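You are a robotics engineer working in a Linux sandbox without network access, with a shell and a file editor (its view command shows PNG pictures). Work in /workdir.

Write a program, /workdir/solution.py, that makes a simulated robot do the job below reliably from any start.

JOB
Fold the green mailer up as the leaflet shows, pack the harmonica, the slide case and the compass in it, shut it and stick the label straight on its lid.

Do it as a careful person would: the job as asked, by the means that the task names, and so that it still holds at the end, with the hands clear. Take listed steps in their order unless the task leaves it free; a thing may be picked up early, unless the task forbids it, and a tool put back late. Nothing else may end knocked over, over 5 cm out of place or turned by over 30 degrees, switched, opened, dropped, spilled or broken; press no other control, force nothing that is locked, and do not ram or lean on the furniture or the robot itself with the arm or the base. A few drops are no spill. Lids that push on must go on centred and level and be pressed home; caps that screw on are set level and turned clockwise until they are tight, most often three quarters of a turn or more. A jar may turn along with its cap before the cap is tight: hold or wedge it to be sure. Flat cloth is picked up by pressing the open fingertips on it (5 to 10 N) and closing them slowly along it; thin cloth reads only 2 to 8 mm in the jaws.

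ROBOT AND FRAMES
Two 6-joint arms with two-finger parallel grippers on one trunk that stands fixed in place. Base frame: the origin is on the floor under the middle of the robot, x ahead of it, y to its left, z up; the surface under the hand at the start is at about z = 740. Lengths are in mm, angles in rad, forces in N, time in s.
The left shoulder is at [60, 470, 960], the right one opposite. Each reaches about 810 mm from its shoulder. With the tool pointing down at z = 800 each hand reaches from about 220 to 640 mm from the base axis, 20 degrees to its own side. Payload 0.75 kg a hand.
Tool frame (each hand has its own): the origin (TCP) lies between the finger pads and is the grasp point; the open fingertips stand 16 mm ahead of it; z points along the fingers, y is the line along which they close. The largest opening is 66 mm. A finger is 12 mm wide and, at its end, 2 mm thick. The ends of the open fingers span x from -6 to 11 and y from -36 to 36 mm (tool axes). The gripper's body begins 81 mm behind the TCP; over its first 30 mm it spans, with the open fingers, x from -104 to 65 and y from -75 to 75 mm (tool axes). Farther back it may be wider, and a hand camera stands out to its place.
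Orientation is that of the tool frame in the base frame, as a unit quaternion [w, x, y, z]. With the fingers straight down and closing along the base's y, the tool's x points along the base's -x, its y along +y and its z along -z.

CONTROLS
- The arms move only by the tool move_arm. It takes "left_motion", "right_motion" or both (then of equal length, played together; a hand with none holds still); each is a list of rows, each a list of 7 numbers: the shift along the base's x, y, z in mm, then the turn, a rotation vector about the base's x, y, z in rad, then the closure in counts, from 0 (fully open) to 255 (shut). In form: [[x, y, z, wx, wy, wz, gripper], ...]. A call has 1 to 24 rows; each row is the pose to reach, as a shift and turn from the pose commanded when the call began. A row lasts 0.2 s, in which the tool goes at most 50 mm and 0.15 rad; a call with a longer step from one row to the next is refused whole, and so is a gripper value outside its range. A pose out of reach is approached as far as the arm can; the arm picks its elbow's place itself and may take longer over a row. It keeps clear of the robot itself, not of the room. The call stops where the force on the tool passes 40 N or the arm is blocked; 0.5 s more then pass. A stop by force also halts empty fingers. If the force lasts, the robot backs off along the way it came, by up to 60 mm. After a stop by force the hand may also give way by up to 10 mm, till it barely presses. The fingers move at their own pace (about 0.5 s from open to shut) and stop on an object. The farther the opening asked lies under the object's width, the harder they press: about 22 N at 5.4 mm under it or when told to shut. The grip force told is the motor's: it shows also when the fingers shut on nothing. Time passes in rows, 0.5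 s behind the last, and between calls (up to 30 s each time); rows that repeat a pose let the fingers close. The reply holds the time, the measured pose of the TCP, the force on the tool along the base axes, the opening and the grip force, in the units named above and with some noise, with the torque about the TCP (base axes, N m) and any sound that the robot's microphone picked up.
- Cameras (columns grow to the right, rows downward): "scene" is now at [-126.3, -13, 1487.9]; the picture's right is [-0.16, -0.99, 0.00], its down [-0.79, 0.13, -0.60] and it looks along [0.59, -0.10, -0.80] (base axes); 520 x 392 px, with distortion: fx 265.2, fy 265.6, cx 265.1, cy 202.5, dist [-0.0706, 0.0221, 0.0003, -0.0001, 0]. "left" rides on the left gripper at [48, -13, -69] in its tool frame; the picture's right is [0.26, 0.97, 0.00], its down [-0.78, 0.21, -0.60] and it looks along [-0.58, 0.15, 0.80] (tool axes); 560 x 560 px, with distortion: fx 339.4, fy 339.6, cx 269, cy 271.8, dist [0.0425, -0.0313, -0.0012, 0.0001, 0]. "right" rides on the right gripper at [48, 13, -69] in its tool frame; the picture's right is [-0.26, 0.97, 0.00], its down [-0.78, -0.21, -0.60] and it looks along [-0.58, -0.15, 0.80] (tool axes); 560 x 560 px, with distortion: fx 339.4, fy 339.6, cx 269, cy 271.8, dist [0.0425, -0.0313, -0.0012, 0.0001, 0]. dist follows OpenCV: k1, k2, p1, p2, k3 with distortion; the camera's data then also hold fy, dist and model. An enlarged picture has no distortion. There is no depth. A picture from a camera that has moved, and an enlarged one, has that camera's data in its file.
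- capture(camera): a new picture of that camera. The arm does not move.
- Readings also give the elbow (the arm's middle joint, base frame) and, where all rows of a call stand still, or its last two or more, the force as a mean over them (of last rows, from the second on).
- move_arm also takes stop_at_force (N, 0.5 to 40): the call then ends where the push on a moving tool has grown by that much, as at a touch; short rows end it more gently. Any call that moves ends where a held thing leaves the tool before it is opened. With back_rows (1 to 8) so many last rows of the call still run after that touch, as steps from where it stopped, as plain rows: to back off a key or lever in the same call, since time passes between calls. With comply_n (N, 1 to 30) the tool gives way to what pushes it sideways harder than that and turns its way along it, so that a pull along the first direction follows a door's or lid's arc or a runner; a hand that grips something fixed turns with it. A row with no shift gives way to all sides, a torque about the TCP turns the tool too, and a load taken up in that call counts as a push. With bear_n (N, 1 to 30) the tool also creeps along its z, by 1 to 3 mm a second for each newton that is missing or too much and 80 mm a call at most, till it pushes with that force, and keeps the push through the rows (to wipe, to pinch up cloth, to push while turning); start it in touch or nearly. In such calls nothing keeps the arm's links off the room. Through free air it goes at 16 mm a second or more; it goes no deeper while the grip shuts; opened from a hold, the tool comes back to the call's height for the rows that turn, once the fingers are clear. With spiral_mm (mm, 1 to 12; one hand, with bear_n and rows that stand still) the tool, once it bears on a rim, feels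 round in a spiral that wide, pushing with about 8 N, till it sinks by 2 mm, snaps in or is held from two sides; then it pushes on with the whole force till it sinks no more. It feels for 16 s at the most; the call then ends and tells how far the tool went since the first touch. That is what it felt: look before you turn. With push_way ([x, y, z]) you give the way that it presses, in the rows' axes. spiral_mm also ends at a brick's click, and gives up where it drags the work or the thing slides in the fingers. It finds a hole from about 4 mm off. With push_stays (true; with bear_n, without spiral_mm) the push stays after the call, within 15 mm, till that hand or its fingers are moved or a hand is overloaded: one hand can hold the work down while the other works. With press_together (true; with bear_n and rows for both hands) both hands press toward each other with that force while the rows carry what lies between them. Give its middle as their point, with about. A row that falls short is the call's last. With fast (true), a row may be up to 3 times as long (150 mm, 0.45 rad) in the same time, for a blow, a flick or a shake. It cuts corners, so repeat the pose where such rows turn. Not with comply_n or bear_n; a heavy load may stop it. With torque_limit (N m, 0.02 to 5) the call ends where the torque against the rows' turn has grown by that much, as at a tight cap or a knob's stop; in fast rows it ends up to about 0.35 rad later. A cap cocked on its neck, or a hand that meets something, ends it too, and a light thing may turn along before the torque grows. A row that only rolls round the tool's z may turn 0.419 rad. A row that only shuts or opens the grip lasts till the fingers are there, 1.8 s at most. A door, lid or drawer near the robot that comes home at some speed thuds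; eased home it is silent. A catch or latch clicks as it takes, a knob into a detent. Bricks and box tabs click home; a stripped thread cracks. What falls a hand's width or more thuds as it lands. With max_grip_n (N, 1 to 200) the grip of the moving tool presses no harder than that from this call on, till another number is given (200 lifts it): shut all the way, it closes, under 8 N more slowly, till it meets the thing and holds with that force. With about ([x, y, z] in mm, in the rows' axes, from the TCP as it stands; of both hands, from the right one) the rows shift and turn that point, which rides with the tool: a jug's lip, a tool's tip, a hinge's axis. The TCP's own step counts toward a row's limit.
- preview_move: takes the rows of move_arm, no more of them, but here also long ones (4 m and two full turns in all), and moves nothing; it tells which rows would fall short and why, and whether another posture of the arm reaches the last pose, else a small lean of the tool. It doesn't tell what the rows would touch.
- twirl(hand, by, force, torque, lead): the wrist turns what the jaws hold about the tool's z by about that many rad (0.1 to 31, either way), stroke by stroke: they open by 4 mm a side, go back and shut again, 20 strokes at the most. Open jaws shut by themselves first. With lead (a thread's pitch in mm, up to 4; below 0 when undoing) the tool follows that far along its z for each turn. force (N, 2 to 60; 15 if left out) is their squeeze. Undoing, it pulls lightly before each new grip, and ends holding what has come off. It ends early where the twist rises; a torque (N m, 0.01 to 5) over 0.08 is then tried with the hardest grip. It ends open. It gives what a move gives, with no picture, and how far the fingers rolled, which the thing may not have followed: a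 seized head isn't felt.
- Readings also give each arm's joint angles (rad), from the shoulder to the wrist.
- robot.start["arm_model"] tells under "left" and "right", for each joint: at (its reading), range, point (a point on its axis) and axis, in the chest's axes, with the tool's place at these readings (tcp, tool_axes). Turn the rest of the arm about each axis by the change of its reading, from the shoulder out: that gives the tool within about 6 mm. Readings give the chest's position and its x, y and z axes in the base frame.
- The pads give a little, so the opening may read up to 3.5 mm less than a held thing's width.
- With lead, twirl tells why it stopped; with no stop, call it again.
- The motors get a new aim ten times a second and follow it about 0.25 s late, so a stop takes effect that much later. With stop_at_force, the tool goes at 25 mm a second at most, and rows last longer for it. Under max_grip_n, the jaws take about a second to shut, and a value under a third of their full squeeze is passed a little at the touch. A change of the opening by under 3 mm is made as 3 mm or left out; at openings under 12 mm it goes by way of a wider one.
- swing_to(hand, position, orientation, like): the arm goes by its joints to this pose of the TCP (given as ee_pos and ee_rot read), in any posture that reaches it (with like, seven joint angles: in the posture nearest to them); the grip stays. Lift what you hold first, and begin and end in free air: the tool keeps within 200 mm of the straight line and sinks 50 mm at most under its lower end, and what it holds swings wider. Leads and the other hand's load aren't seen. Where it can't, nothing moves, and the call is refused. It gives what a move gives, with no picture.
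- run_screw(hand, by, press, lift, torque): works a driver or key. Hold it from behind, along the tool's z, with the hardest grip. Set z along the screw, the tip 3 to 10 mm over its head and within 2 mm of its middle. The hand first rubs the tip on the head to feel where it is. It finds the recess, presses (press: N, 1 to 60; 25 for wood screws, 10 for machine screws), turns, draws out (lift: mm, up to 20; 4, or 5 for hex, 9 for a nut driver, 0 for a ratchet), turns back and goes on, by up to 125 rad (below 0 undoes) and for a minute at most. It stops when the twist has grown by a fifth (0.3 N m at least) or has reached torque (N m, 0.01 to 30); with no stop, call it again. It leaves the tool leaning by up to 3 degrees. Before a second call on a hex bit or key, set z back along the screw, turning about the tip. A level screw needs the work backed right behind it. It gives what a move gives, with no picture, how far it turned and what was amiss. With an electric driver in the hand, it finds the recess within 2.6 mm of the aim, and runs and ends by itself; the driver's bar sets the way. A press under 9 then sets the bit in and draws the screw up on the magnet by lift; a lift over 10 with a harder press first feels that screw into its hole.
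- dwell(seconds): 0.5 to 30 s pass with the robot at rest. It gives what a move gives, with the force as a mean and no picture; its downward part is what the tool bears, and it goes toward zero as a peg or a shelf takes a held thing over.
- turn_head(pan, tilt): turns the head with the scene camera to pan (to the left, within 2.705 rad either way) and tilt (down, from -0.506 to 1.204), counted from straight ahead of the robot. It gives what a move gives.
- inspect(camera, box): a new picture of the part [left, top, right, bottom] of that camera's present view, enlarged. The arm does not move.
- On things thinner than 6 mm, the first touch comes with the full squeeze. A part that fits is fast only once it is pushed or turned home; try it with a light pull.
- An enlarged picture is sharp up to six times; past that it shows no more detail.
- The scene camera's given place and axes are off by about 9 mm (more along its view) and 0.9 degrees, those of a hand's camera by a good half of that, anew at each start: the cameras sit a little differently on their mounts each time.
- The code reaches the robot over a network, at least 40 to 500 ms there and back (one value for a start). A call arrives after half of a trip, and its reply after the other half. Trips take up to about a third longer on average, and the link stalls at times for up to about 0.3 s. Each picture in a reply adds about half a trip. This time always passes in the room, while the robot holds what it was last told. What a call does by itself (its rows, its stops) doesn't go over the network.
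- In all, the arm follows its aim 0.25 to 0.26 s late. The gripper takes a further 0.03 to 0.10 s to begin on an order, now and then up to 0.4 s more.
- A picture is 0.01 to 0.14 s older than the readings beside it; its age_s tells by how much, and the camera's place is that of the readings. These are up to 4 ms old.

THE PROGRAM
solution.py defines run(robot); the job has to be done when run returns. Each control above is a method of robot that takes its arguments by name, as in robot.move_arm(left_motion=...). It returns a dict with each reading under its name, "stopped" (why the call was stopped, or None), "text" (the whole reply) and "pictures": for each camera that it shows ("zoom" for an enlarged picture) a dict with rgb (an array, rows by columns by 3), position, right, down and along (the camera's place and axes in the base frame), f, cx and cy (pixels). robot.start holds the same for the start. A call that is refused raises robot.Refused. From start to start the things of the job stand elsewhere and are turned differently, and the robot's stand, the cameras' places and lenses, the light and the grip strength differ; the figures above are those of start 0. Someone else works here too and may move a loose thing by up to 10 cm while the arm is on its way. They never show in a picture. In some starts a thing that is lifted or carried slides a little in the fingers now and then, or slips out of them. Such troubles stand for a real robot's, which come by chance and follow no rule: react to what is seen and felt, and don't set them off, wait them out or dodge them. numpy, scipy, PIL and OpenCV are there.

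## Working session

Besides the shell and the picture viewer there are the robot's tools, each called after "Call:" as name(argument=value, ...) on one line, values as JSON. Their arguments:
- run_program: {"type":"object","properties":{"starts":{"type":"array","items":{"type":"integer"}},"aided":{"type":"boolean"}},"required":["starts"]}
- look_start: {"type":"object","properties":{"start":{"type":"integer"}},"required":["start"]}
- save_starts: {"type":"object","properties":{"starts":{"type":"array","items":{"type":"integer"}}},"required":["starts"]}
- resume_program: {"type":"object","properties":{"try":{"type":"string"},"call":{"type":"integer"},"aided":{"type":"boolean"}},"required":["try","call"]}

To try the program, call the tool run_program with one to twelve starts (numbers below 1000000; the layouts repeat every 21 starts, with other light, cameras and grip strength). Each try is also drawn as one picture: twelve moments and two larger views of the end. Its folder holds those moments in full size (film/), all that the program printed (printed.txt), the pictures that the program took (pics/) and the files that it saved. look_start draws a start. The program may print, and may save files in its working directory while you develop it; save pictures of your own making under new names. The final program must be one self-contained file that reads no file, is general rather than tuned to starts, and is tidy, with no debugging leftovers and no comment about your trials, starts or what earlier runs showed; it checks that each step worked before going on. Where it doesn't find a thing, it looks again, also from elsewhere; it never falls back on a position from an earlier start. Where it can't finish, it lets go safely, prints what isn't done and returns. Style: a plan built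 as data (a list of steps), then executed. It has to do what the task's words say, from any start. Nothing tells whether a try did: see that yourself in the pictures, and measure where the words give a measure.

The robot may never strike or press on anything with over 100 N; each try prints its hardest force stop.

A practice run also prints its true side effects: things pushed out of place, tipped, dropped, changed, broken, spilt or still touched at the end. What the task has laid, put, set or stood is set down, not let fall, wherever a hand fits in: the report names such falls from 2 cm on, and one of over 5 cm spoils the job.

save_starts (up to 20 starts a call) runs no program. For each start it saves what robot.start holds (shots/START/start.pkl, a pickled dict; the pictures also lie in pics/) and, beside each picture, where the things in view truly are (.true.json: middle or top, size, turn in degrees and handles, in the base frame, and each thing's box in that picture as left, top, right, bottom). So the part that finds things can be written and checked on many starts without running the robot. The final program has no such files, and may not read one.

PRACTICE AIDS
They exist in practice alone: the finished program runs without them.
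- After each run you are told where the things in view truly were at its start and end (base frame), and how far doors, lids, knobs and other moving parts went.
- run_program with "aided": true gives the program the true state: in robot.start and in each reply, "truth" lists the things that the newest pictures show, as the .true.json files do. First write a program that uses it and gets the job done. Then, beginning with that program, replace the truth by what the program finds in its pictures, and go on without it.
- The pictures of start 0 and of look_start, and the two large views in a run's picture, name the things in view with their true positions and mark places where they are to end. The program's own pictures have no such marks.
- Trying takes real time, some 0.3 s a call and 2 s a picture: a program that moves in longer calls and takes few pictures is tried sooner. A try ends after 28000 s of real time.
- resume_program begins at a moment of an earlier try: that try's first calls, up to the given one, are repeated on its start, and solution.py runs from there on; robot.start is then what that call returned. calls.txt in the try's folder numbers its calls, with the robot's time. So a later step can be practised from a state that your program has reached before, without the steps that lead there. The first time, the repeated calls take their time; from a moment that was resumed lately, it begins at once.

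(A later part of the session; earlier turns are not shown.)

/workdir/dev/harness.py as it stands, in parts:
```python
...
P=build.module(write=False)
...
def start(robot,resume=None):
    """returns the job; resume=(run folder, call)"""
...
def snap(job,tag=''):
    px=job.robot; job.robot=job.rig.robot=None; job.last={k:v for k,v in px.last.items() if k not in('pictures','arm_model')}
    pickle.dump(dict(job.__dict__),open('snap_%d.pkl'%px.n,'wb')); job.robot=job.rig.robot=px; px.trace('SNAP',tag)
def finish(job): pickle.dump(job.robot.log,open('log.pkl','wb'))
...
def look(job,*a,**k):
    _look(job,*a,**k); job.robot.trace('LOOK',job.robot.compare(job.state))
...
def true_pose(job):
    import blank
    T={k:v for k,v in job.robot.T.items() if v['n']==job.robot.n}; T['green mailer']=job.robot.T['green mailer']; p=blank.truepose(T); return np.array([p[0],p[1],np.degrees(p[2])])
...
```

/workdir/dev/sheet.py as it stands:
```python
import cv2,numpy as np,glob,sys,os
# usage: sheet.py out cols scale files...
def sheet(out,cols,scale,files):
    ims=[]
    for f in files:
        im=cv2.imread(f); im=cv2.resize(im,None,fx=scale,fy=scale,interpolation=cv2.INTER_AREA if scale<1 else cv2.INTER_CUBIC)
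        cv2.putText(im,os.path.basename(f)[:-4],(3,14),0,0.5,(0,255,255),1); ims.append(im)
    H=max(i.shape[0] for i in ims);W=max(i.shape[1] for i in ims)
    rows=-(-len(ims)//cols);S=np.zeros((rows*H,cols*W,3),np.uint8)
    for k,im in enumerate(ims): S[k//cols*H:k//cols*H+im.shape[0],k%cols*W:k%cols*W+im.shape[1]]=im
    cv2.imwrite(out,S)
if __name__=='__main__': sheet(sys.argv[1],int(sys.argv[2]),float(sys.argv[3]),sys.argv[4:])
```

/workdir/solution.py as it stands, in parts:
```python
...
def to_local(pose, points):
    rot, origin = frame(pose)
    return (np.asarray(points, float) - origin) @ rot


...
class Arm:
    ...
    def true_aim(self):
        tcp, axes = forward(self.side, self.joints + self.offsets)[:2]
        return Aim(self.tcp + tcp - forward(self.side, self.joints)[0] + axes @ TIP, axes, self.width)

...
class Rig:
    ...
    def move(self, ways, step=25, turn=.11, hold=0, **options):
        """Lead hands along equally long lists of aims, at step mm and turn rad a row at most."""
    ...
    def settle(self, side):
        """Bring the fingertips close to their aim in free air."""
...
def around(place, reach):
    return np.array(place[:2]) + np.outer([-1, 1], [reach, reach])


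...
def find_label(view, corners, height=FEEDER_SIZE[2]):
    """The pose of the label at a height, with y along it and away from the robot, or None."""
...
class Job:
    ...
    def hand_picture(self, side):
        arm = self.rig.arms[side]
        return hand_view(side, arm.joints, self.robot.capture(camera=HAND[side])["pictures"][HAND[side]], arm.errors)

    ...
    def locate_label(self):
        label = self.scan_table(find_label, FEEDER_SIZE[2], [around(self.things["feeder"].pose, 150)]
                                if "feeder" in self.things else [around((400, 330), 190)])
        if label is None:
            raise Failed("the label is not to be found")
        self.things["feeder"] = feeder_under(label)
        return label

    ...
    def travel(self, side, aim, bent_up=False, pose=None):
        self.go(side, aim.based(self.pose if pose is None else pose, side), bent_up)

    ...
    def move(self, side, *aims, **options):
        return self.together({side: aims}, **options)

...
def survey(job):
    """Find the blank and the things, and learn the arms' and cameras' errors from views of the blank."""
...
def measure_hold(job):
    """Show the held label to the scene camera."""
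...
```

View /workdir/pics/a.png

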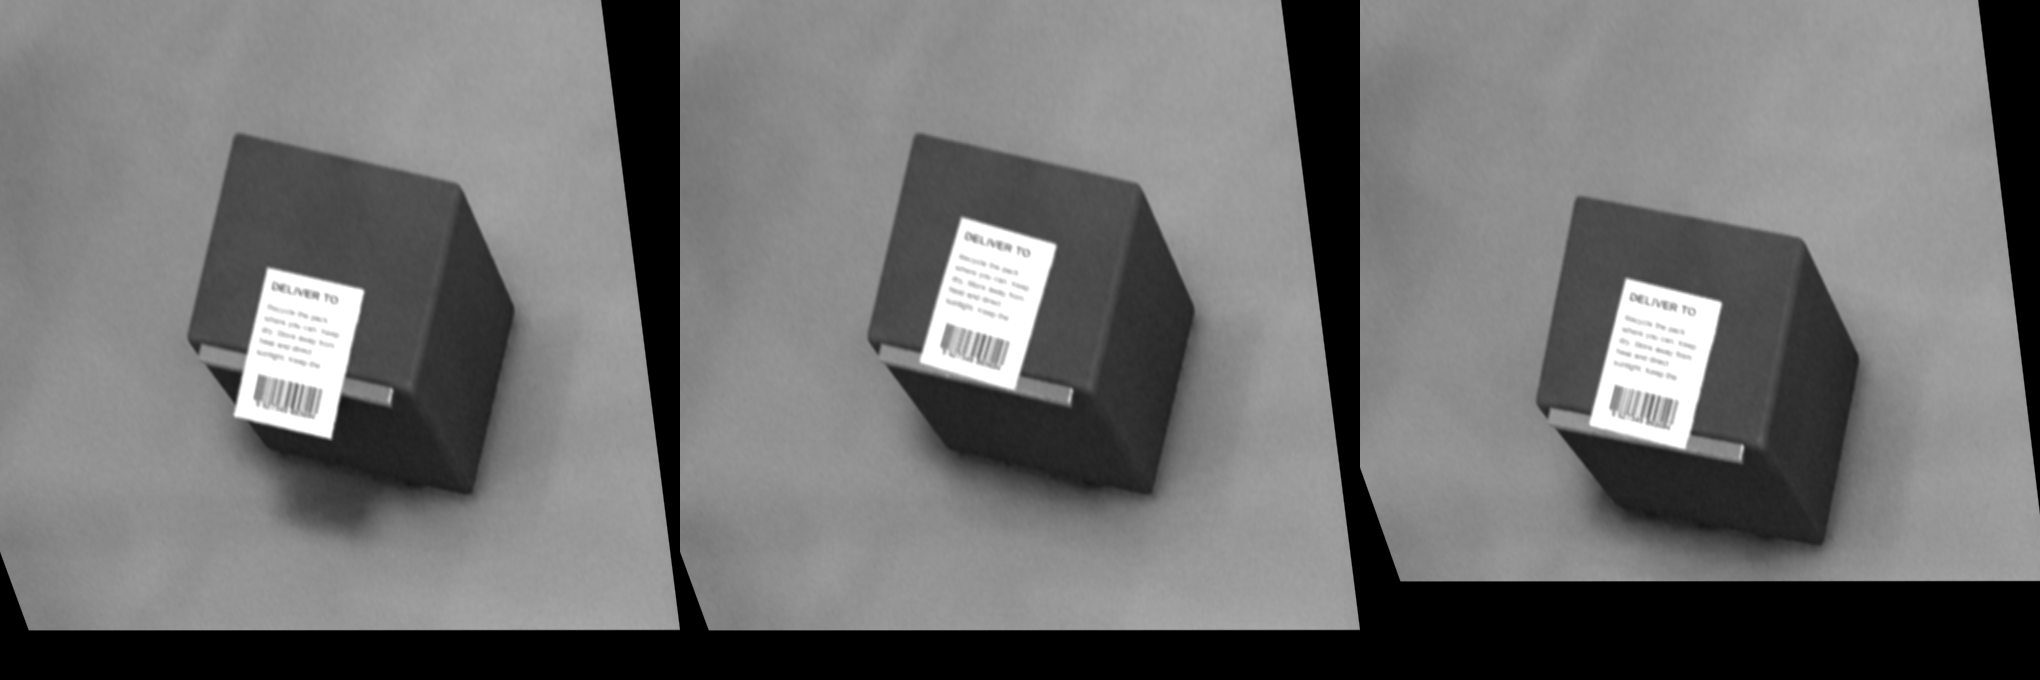

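```bash
cd /workdir && cat dev/harness.py dev/stub.py dev/build.py dev/show.py; cat src/60_handling.py
```

```text
"""logging proxy, truth comparison and snapshots round the program in src/"""
import sys,pickle,re,copy,traceback,time; sys.path.insert(0,'/workdir/dev')
import numpy as np, build
P=build.module(write=False)
np.set_printoptions(precision=1,suppress=True,linewidth=200)
NAMES={'front wall':'front','back wall':'back','lid':'lid','tuck flap':'flap'}
for h in ('left','right'):
    NAMES.update({h+' front ear':h+' front ear',h+' back ear':h+' back ear',h+' outer wall':h+' outer',h+' lid wing':h+' wing',h+' wall top':h+' rim',h+' inner wall':h+' inner'})
def ab(k): return {'front':'F','back':'B','lid':'L','flap':'T'}.get(k) or (k[0]+'t' if k.endswith('rim') else ''.join(w[0] for w in k.split()))
class Proxy:
    def __init__(s,robot,n=0):
        s.r=robot; s.start=robot.start; s.Refused=robot.Refused; s.n=n; s.log=[]; s.T={}; s.job=None; s.last=dict(robot.start); s.out=open('trace.txt','w'); s.pics=0; s.truth(robot.start)
    def truth(s,r):
        for t in r.get('truth') or []: s.T[t['name'].replace('green mailer ','')]={**t,'n':s.n}
    def trace(s,*a): print(s.n,*a,file=s.out,flush=True)
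    def __getattr__(s,name):
        def call(**kw):
            fr=[f for f in traceback.extract_stack() if f.filename=='prog' or f.filename.endswith('solution.py')]
            where='>'.join('%s:%d'%(f.name,f.lineno) for f in fr if f.name not in('run','send','play','move','together','push','set_order','swing','go','travel','call','<module>','attempt','carry_out'))
            r=getattr(s.r,name)(**kw); s.n+=1; s.truth(r); s.last.update(r); J=s.job
            e=dict(n=s.n,name=name,where=where,time=r.get('time'),text=r['text'],T=copy.deepcopy(s.T) if r.get('truth') else None,pictures={k:{a:b for a,b in v.items() if a!='rgb'} for k,v in r.get('pictures',{}).items()},kw={k:v for k,v in kw.items() if 'motion' not in k})
            if J is not None:
                e.update(state=dict(J.state),scene_error=J.scene_error,errors={k:a.errors for k,a in J.rig.arms.items()},joints={k:np.delete(s.last[h+'_joint angles'],2) for k,h in P.HAND.items()},things=dict((k,tuple(v)) for k,v in J.things.items()),leaflet=J.leaflet[:,0].min(initial=999),shift=getattr(J,'shift',None))
            s.log.append(e)
            extra=' | '.join(l for l in r['text'].split('\n') if l.startswith(('stopped','heard')) or 'out of reach' in l).replace('; the commanded pose is now the measured one','')
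            if name in('move_arm','dwell') and J is not None:
                t=''
                for k,h in P.HAND.items():
                    if name=='dwell' or h+'_motion' in kw:
                        a=copy.copy(J.rig.arms[k]); a.read(r); Rb=P.frame(J.pose)[0]; tip=a.true_aim().tip
                        t+=' |%s %s e%s f%s w%.0f/%.0f'%(h[0],P.to_local(J.pose,tip).round().astype(int),(Rb.T@(tip-a.aim.tip)).round(1),(Rb.T@r[h+'_ft_force']).round().astype(int),r[h+'_width'],r[h+'_grasp_force'])
                s.trace('%.0f'%r['time'],where,t,extra)
            elif name!='swing_to' or extra: s.trace(name,where,extra)
            if extra and 'left the tool' not in extra and 'click' not in extra: print(s.n,where,extra[:150])
            return r
        return call
    def true_state(s):
        o={NAMES[k]:t['now'] for k,t in s.T.items() if k in NAMES and t['n']==s.n and 'now' in t}
        t=s.T.get('green mailer')
        if t: o.update(x=t['centre'][0],y=t['centre'][1],yaw=t['yaw'],tilt=t['tilt'])
        return o
    def compare(s,state):
        o=s.true_state(); sh=getattr(s.job,'shift',np.zeros(3))
        t='%.0f,%.0f,%.1f'%tuple(state[k] for k in P.POSE)
        if 'x' not in o: return t+' '+' '.join('%s=%.0f'%(ab(k),state[k]) for k in P.FOLDS if abs(state[k])>3)
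        t+=' d%s%s '%((np.array([state[k]-o[k] for k in P.POSE])-sh),' TILT%d'%o['tilt'] if o['tilt'] else '')
        for k in P.FOLDS:
            w='%d+%d'%(o.get(k[:-4]+'rim',-1),o.get(k[:-4]+'inner',-1)) if 'roll' in k else '%d'%o[k] if k in o else '?'
            if abs(state[k])>3 or w not in('?','0','-1','1','0+0','-1+-1','2','-2'): t+='%s=%.0f/%s '%(ab(k),state[k],w)
        return t
def start(robot,resume=None):
    """returns the job; resume=(run folder, call)"""
    px=Proxy(robot,resume[1] if resume else 0)
    if resume:
        job=P.Job.__new__(P.Job); job.__dict__.update(pickle.load(open('/workdir/runs/%s/snap_%d.pkl'%resume,'rb'))); job.robot=job.rig.robot=px; job.__dict__.setdefault('taken_from',None); job.__dict__.setdefault('covered',P.NO_POINTS); job.__dict__.setdefault('backdrop',P.NO_POINTS)
        for h in P.HAND.values():
            if h+'_width' not in px.last: px.last.update(job.last)
    else: job=P.Job(px)
    px.job=job; return job
def snap(job,tag=''):
    px=job.robot; job.robot=job.rig.robot=None; job.last={k:v for k,v in px.last.items() if k not in('pictures','arm_model')}
    pickle.dump(dict(job.__dict__),open('snap_%d.pkl'%px.n,'wb')); job.robot=job.rig.robot=px; px.trace('SNAP',tag)
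def finish(job): pickle.dump(job.robot.log,open('log.pkl','wb'))
_look=P.Job.look
def look(job,*a,**k):
    _look(job,*a,**k); job.robot.trace('LOOK',job.robot.compare(job.state))
P.Job.look=look
def peek(job,tag=''):
    job.zoom(P.card_points(job.pose,job.state),70); o=job.robot.true_state()
    t=' '.join('%s=%d'%(ab(k) if k not in('x','y','yaw','tilt') else k,v) for k,v in o.items() if abs(v)>=2); job.robot.trace('PEEK',tag,t); return t
P.peek=peek
P.note=lambda job,*a: job.robot.trace('NOTE',*a)
def true_pose(job):
    import blank
    T={k:v for k,v in job.robot.T.items() if v['n']==job.robot.n}; T['green mailer']=job.robot.T['green mailer']; p=blank.truepose(T); return np.array([p[0],p[1],np.degrees(p[2])])
def main(robot,resume=None,first=0,last=99,tries=None,before=None):
    job=start(robot,resume); px=job.robot
    if tries: P.TRIES=tries
    try:
        if before: before(job)
        for i,step in enumerate(P.PLAN):
            if not first<=i<=last: continue
            snap(job,'%d %s'%(i,step.aim)); n=px.n; ok=P.carry_out(job,step)
            if i==0 and ok:
                job.look()
                if px.T: job.shift=np.array([job.state[k] for k in P.POSE])-true_pose(job)
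            line=[l for l in open('trace.txt') if ' LOOK ' in l][-1].split('LOOK')[1].strip()
            px.trace('END',i,step.aim,ok,line)
            if not ok: print('FAILED',i,step.aim,'@%d'%n,line); break
        else: print('ok to',min(last,len(P.PLAN)-1),'@%d'%px.n,line)
        snap(job,'end')
    finally: finish(job)
import sys; sys.path.insert(0,'/workdir/dev')
from harness import *
def run(robot): main(robot)
import glob,sys,types,linecache
def source(): return ''.join(open(f).read() for f in sorted(glob.glob('/workdir/src/[0-9]*.py')))
def module(write=True):
    src=source() if write else open('/workdir/dev/prog.py').read()
    if write: open('/workdir/dev/prog.py','w').write(src)
    m=types.ModuleType('prog'); sys.modules['prog']=m; linecache.cache['prog']=(len(src),None,src.splitlines(True),'prog'); exec(compile(src,'prog','exec'),m.__dict__); return m
if __name__=='__main__': module(); print('built',len(source().splitlines()),'lines')
"""show.py cols scale run:n,n,n ... -> pics/a.png (pictures by call number)"""
import sys; sys.path.insert(0,'/workdir/dev')
import pickle,glob
from sheet import sheet
fs=[]
for a in sys.argv[3:]:
    run,ns=a.split(':')
    L=pickle.load(open('/workdir/runs/%s/log.pkl'%run,'rb')); F=sorted(glob.glob('/workdir/runs/%s/pics/*.png'%run),key=lambda f:(int(f.split('/')[-1].split('_')[0]),f))
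    E=[e['n'] for e in L for k in e['pictures']]
    m=dict(zip(E[::-1],F[::-1]))
    fs+=[m[int(n)] for n in ns.split(',')]
sheet('/workdir/pics/a.png',int(sys.argv[1]),float(sys.argv[2]),fs)
# ---------------------------------------------------------------- holding and moving the mailer

SQUARE = -np.pi / 2
ACROSS, DEEP = np.eye(3)[:2]


def leaning(azimuth, tilt, roll):
    """Fingers down, with the hand's body tilted towards an azimuth and rolled about the fingers."""
    return rot_z(azimuth) @ rot_y(tilt) @ tool_axes(-UP, -DEEP) @ rot_z(roll)


def sideways(tilt, bracket_in_front=False):
    """Fingers down and closing across the mailer, with the hand's body tilted to the right."""
    return leaning(0, tilt, -90 if bracket_in_front else 90)


def by_finger(point, axes, width, towards, force=(0, 0, 0)):
    """The aim that puts at a point the one fingertip which lies towards that side of the hand."""
    return Aim(point - axes[:, 1] * np.sign(axes[:, 1] @ towards) * width / 2, axes, width, force)


def on_card(x, y, axes):
    """The shut fingertips in touch with card that lies on the table."""
    return Aim(np.array([x, y, CARD + 6 * abs(axes[2, 0]) + 2 * abs(axes[2, 1])]), axes, 0)


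def press_on(job, aims, force, approach=100 * UP):
    """Bring each hand down on its aim and keep it pressing."""
    job.hover({side: aim.shifted(approach) for side, aim in aims.items()})
    job.together({s: [a.shifted(.7 * approach), a.shifted(.06 * approach)] for s, a in aims.items()})
    job.together({s: [a, a.pushing(-force * UP)] for s, a in aims.items()}, step=3)
    job.confirm()


def lift_off(job, *sides, approach=100 * UP):
    eased = {side: job.here(side).pushing((0, 0, 0)) for side in sides}
    job.together({side: [aim, aim.shifted(approach)] for side, aim in eased.items()})


def wrist_bend(job, side, aims):
    """Whether these aims are better reached with the wrist bent up."""
    based = [aim.based(job.pose, side) for aim in aims]
    return bool(freedom(side, based, True) > freedom(side, based, False))


UNDER_LID = np.array([0, -45, 130])
FLOOR_BRACE = Aim(np.array([0, -6, 4.0]), rot_x(12) @ sideways(0, True), OPEN)


def sliding_grips(job):
    """Where to press to slide the mailer, how hard and from where to come.
    With things in it, it is not pressed but pinched by its front wall."""
    if job.state["lid"] > 70:
        return {RIGHT: Aim(np.array([0, 0, 60.0]), leaning(0, 20, 0), OPEN)}, 14, 70 * UP
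    if len(job.covered):
        return {RIGHT: Aim(np.array([24, -56.5, 40]), rot_x(10) @ leaning(0, 0, 0), 24)}, 0, 70 * UP
    if max(job.state["left outer"], job.state["right outer"]) > 15:
        return {RIGHT: FLOOR_BRACE}, 14, UNDER_LID
    x, y, axes = (75, 70, sideways(25)) if job.state["back"] < 10 else (125, -18, sideways(4, True))
    return {side: on_card(x, y, rot_z(side * (-90 - job.state["yaw"])) @ axes) for side in HAND}, 13, 90 * UP


class Crowding:
    """Rates places of the mailer by how close they bring it, and hands at work on it, to the
    things, the trunk and the ends of the joints. The work is a list of (side, aims)."""

    def __init__(self, job, work):
        self.work, self.tree = work, cKDTree(job.surroundings())
        self.card = to_local(job.pose, card_points(job.pose, job.state))[::2]
        aims = [aim.mirrored(side) for side, aims in work for aim in aims]
        self.centres = np.vstack([a.tip + (hand_balls(a.width)[:, :3] - TIP) @ a.axes.T for a in aims])
        self.radii = np.tile(hand_balls(0)[:, 3], len(aims))

    def of_card(self, pose):
        return max(0, 15 - self.tree.query(to_world(pose, self.card), distance_upper_bound=15)[0].min()) ** 2

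    def __call__(self, pose):
        room = (free_room(self.tree, to_world(pose, self.centres)) - self.radii).min()
        free = min(max(freedom(side, [a.based(pose, side) for a in aims], bent_up) for bent_up in (False, True))
                   for side, aims in self.work)
        return self.of_card(pose) + max(0, 12 - room) ** 2 + max(0, 12 - free) ** 2


def slide_mailer(job, goal, crowding):
    """One hand turns with the mailer, two go round each other. The fingers slip a little as they
    turn it, so they go farther than it has to."""
    grips, force, approach = sliding_grips(job)
    alone = len(grips) == 1
    slip = np.clip(.4 * (goal[2] - job.pose[2]), -.12, .12)
    goal = goal + [0, 0, slip]
    start, middle = job.pose, (job.pose + goal) / 2
    detours = [np.r_[middle[:2] + (dx, dy), yaw] for dx in (0, -30) for dy in (0, -30, 30)
               for yaw in (middle[2], start[2], goal[2])]
    path = min((np.vstack([np.linspace(start, via, 5)[:-1], np.linspace(via, goal, 5)]) for via in detours),
               key=lambda poses: sum(map(crowding.of_card, poses)) + np.linalg.norm(poses[4] - middle) / 3)
    press_on(job, grips, force, approach)
    if not force:
        job.move(RIGHT, grips[RIGHT].opened(0), hold=3, max_grip_n=18)
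    ways = {}
    for side, grip in grips.items():
        aims = [grip.based(pose, side) for pose in path]
        headings = [unit(b.tip - a.tip + 1e-6 * UP) for a, b in zip(aims, aims[1:])]
        ways[side] = [Aim(aim.tip, (aim if alone else aims[0]).axes, None, force * (.3 * way - (1 - .15 * way[0]) * UP))
                      for aim, way in zip(aims[1:], headings)]
    job.rig.move(ways, step=10)
    job.pose = goal - [0, 0, slip]
    if not force:
        job.move(RIGHT, grips[RIGHT], hold=2, max_grip_n=200)
    lift_off(job, *grips, approach=approach)
    job.park()


def make_room(job, *work):
    """With the hands out of the way, see where the mailer is, and slide it to where there is room
    for the work."""
    job.park()
    for _ in range(4):
        job.look()
        crowding, turnable = Crowding(job, work), job.state["lid"] < 70
        askew = turnable and abs(job.pose[2] - SQUARE) > np.radians(6 if len(sliding_grips(job)[0]) == 2 else 10)
        if not askew and crowding(job.pose) < 20:
            return
        xs = range(345, 430, 10)
        places = lattice(xs, range(-130, 131, 10), [SQUARE if turnable else job.pose[2]])
        costs = np.array([crowding(place) for place in places])
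        if not askew and min(costs) > .6 * crowding(job.pose) - 15:
            return
        nearby = cv2.blur(np.minimum(costs, 200).reshape(len(xs), -1), (3, 3), borderType=cv2.BORDER_REPLICATE).ravel()
        costs += nearby / 2 + np.linalg.norm(places - job.pose, axis=1) / 20
        slide_mailer(job, places[costs.argmin()], crowding)
    raise Failed("the mailer does not slide to a free place")
```

```bash
cd /workdir && cat src/75_packing.py src/80_lid.py
```

```text
# ---------------------------------------------------------------- step: pack an item

Place = namedtuple("Place", "tip picked laid turns play")  # play: how far it can slide in the fingers and stay held
ALONG, CROSSWISE = leaning(0, 0, 0), rot_x(10) @ sideways(0, True)
PLACES = {
    "harmonica": Place((0, 33, 16), ALONG, rot_x(30) @ ALONG, (0, 180), (45, 12)),
    "slide case": Place((-32, -16, 10), CROSSWISE, CROSSWISE, range(0, 360, 90), (8, 25)),
    "compass": Place((35, -16, 10), CROSSWISE, CROSSWISE, range(0, 360, 30), (8, 15)),
}
OVER_MAILER = Aim(np.array([0, -25, 130.0]), rot_x(15) @ sideways(0, True), OPEN)
GRASP_HEIGHT, GENTLE_GRIP = 6.0, 13
CLOSE_FIT, EXPECTED_FIT = .42, .22  # how well a hand camera's view has to fit: anywhere, and where the item should be


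def best_grasp(job, name, block):
    """The grasp in the item's own frame that leaves the joints and the fingers the most room."""
    others = cKDTree(np.vstack([card_points(job.pose, job.state),
                                *[thing.points() for n, thing in job.things.items() if n not in (name, "board")]]))
    balls = hand_balls(OPEN)

    def merit(grasp):
        aim = grasp.based(block.pose, RIGHT)
        room = (free_room(others, aim.tip + (balls[:, :3] - TIP) @ aim.axes.T) - balls[:, 3]).min()
        return min(freedom(RIGHT, [aim, aim.shifted(100 * UP)]), 20 + 2 * room)

    return max((Aim(np.array([0, 0, block.base + GRASP_HEIGHT]), rot_z(turn) @ PLACES[name].picked, OPEN)
                for turn in PLACES[name].turns), key=merit)


def seen_at(view, name, place, tolerance):
    seen = find_item(view, name, around(place, max(ITEMS[name].size) / 2 + 25), EXPECTED_FIT)
    return seen if seen and np.linalg.norm(seen.pose[:2] - place[:2]) < tolerance else None


def holds(job, name):
    return abs(job.rig.arms[RIGHT].width - ITEMS[name].size[1]) < 6


def pick(job, name):
    """Take an item, after a last look at it from close by."""
    block = job.locate_item(name)
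    grasp = best_grasp(job, name, block)
    job.travel(RIGHT, grasp.shifted(90 * UP), pose=block.pose)
    job.move(RIGHT, grasp.shifted(70 * UP), grasp.shifted(26 * UP), pose=block.pose, step=20)
    seen = seen_at(job.hand_picture(RIGHT), name, block.pose, 12)
    note(job, name, block, seen)
    demand(seen, f"the {name} was moved")
    symmetry = np.radians(PLACES[name].turns[1])
    turned = 0 if ITEMS[name].round else (seen.pose[2] - block.pose[2] + symmetry / 2) % symmetry - symmetry / 2
    pose = np.r_[seen.pose[:2], block.pose[2] + turned]
    job.move(RIGHT, grasp.shifted(18 * UP), grasp, pose=pose, step=6)
    job.move(RIGHT, grasp.opened(0), pose=pose, hold=3, max_grip_n=GENTLE_GRIP)
    demand(holds(job, name), f"the {name} is not between the fingers")
    del job.things[name]
    job.load[RIGHT], job.taken_from = [(x, 0, 13, 30) for x in (-30, 0, 30)], job.rig.arms[RIGHT].aim
    job.move(RIGHT, grasp.opened(0).shifted(110 * UP), pose=pose, step=20)


def release(job, opening, way):
    """Open the right hand and take it away, along its fingers."""
    arm = job.rig.arms[RIGHT]
    job.rig.move({RIGHT: [arm.aim.opened(opening)]}, hold=2, max_grip_n=200)
    job.load[RIGHT], job.taken_from = (), None
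    job.rig.move({RIGHT: [arm.aim.backed(way)]}, step=20)


def offset_in_hand(job, name):
    """How far the held item has slid from between the fingertips, in the mailer's axes."""
    view, hand = job.hand_picture(RIGHT), job.rig.arms[RIGHT].true_aim()
    rot = PLACES[name].picked @ hand.axes.T
    view = placed(view, rot @ (view["position"] - hand.tip) + (TABLE + GRASP_HEIGHT) * UP, rot @ camera_axes(view))
    fit, x, y, _ = match_item(view, ITEMS[name], around((0, 0), 80), 0, [0], 1, PLACES[name].play)
    note(job, 'in hand', fit, x, y)
    return np.array([x, y, 0]) * (fit > CLOSE_FIT and np.hypot(x, y) > 5)


def lies_in_mailer(job, name):
    """Whether the item hides the green floor at its place, or is seen elsewhere in the mailer."""
    job.hover({RIGHT: OVER_MAILER})
    job.move(RIGHT, OVER_MAILER)
    view, size = job.hand_picture(RIGHT), ITEMS[name].size
    top = lattice(*[np.linspace(-.4 * s, .4 * s, 15) for s in size[:2]], [size[2]]) + [*PLACES[name].tip[:2], CARD]
    green = map_coordinates(green_and_hidden(view)[0], project(view, to_world(job.pose, top)).T[::-1], order=1)
    note(job, name, 'green', green.mean())
    if green.mean() < .85:
        return True
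    seen = find_item(view, name, around(job.pose, 100), CLOSE_FIT)
    return seen and (abs(to_local(job.pose, [*seen.pose[:2], 0])[:2]) < (85, 52)).all()


def pack(job, name):
    if name not in job.things and lies_in_mailer(job, name):
        return
    laid = Aim(np.array(PLACES[name].tip, float), PLACES[name].laid, 0)
    make_room(job, (RIGHT, [laid, laid.backed(125)]), *lid_work())
    pick(job, name)
    job.hover({RIGHT: laid.backed(125)})
    demand(holds(job, name), f"the {name} slipped out")
    laid = laid.shifted(-offset_in_hand(job, name))
    job.move(RIGHT, laid.backed(90), laid.backed(15), step=15)
    job.rig.settle(RIGHT)
    demand(holds(job, name), f"the {name} slipped out")
    job.move(RIGHT, laid, step=5)
    release(job, ITEMS[name].size[1] + 8, 110)
    job.covered = lattice((-65, 65), (-30, 48), (20,))
    demand(lies_in_mailer(job, name), f"the {name} is not in the mailer")

# ---------------------------------------------------------------- steps: the tuck flap and the lid

UPRIGHT = {"back": 90}
FLAP_CREASED = 22  # the scene camera sees the folded flap nearly edge on, which blurs its angle


def round_flap(angle, width, down=0):
    """The jaws round the tuck flap of the upright lid."""
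    rot, shift = fold_frames({**UPRIGHT, "flap": angle})["flap"]
    return Aim(rot @ [0, 239.5, CARD / 2] + shift, rot @ rot_x(-90) @ leaning(0, 20, 0), width, -down * UP)


def over_corner(lid, flap, down, back=22, gap=0, tilt=None, width=None):
    """One fingertip on the lid, back mm from the flap's crease. Unless the hand's tilt and
    opening are given, the other one is on the flap and holds it at its angle."""
    folds = {**UPRIGHT, "lid": lid, "flap": flap}
    on_lid = on_panel(folds, "lid", 0, 224.5 - back, -CARD / 2 - gap)
    if tilt is None:
        span = on_lid - on_panel(folds, "flap", 0, 224.5 + 34, -CARD / 2)
        tilt, width = np.degrees(np.arctan2(span[2], span[1])), np.linalg.norm(span)
    return by_finger(on_lid, rot_x(tilt) @ ALONG, width, rot_x(tilt) @ DEEP, -down * UP)


def onto_corner(lid):
    return [over_corner(lid + more, 60, down, back, gap, lid, width) for more, down, back, gap, width in (
        (0, 0, -45, 11, 46), (2, 2, -20, 11, 46), (5, 5, 0, 11, 50), (10, 8, 20, 4, 44))]


def tucking(lid):
    return over_corner(lid, 118, np.interp(lid, (13, 50), (9, 5)))


CLOSING = [over_corner(71, 105, 4, tilt=35, width=55), over_corner(74, 100, 4, tilt=10, width=OPEN),
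           over_corner(90, 90, 4, tilt=10, width=OPEN), over_corner(90, 90, 12, tilt=10, width=OPEN)]


def lid_work():
    return [(RIGHT, [round_flap(0, 40).backed(80), *[round_flap(a, 0) for a in (0, 30, 45, 102)]]),
            (RIGHT, [onto_corner(0)[0].backed(35), *map(tucking, (13, 36, 68)), *CLOSING[:3]])]


def fold_flap(job):
    make_room(job, *lid_work())
    start, opening = (45, 56) if job.state["flap"] > FLAP_CREASED else (0, 40)
    job.hover({RIGHT: round_flap(start, opening).backed(80)})
    job.move(RIGHT, round_flap(start, opening).backed(62), round_flap(start, opening), step=15)
    job.rig.settle(RIGHT)
    job.move(RIGHT, round_flap(start, 0), hold=4, max_grip_n=22)
    demand(1 < job.rig.arms[RIGHT].width < 7, "the flap is not between the fingers")
    job.move(RIGHT, *[round_flap(a, 0, 6) for a in np.linspace(start, 102, 10)], step=6, turn=.06)
    job.rig.wait(16)
    demand(job.rig.arms[RIGHT].width > 1, "the flap slipped from the fingers")
    job.move(RIGHT, *[round_flap(a, 0, 4) for a in np.linspace(102, 70, 5)], round_flap(68, 0), step=6, turn=.08)
    job.move(RIGHT, round_flap(68, 24), hold=1, max_grip_n=200)
    job.move(RIGHT, round_flap(68, 24).backed(70), step=20)
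    job.state["flap"] = 58
    job.park()
    job.look("flap")
    demand(job.state["flap"] > FLAP_CREASED, "the flap springs back too far")
    job.state["flap"] = 58


def tuck_flap(job, lid):
    """Grip lid and flap over their corner, which holds the flap in, and bring both down into the mailer."""
    above, *way = onto_corner(lid)
    job.hover({RIGHT: above.backed(35)})
    job.move(RIGHT, above.backed(20), above, step=15)
    job.rig.settle(RIGHT)
    job.move(RIGHT, *way, step=6); peek(job, 'down')
    demand(job.rig.arms[RIGHT].miss() < 10, "the fingers do not get over the lid's corner")
    job.move(RIGHT, tucking(lid + 13), step=3); peek(job, 'grip')
    job.move(RIGHT, *map(tucking, np.linspace(lid + 13, 68, 8)), step=6, turn=.06); peek(job, '68')
    job.move(RIGHT, CLOSING[0], step=4)


def shut_lid(job):
    make_room(job, *lid_work())
    if job.state["lid"] < 62:
        tuck_flap(job, min(job.state["lid"], 46))
    else:
        job.hover({RIGHT: CLOSING[1].shifted(50 * UP)})
    job.move(RIGHT, *CLOSING[1:], step=4); peek(job, 'shut')
    job.rig.wait(15)
    job.move(RIGHT, job.here(RIGHT).pushing((0, 0, 0)).shifted(70 * UP), step=10)
    job.state.update(lid=90, flap=90)
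    job.park()
    job.look("lid")
    demand(job.state["lid"] > 85, "the lid does not stay shut")
    job.covered = lattice((-33, 33), (-44, 44), (LID_TOP,))
```

```bash
cd /workdir && cat > dev/exp_label.py <<'E'
import sys; sys.path.insert(0,'/workdir/dev')
from harness import *
L=P.LEFT; A=P.at_label
def deg(p): return None if p is None else np.array([p[0],p[1],np.degrees(p[2])])
def run(robot):
    job=start(robot); px=job.robot
    try:
        P.survey(job); job.look(); job.shift=np.array([job.state[k] for k in P.POSE])-true_pose(job)
        label=job.locate_label(); t=px.T['label']; print('shift',job.shift,'scene',deg(label),'true',t.get('centre'),t.get('yaw'))
        snap(job,'label')
        def see(tag):
            v=job.hand_picture(L); s=P.find_label(v,P.around(label,90)); t=px.T['label']
            tip=P.to_local(label,job.rig.arms[L].true_aim().tip)
            print(tag,px.n,'hand-scene',None if s is None else np.r_[P.to_local(label,[*s[:2],0])[:2],np.degrees(s[2]-label[2])],'tip',tip,'true',t.get('centre'),t.get('yaw'),t.get('tilt'))
        job.travel(L,A(-55,150,50),pose=label); see('150')
        job.move(L,A(-55,120,50),pose=label,step=20); see('120')
        job.move(L,A(-52,62,50),pose=label,step=20); job.rig.settle(L); see('62')
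        for a in ((-32,62,50),(-30,71,50),(-27,78,46)):
            job.move(L,A(*a),pose=label,step=4); see(a)
        job.move(L,A(-27,82,20),A(-28,88,0),pose=label,step=3,hold=4,max_grip_n=20); see('shut')
        job.move(L,A(-32,105,0),A(-32,160,0),pose=label,step=6); see('up')
        print(np.array(P.measure_hold(job)))
    finally: finish(job)
E
cp solution.py dev/solution_keep.py; cmp solution.py dev/solution_111.py; cp dev/exp_label.py solution.py; python3 dev/build.py
```

```text
built 2082 lines
```

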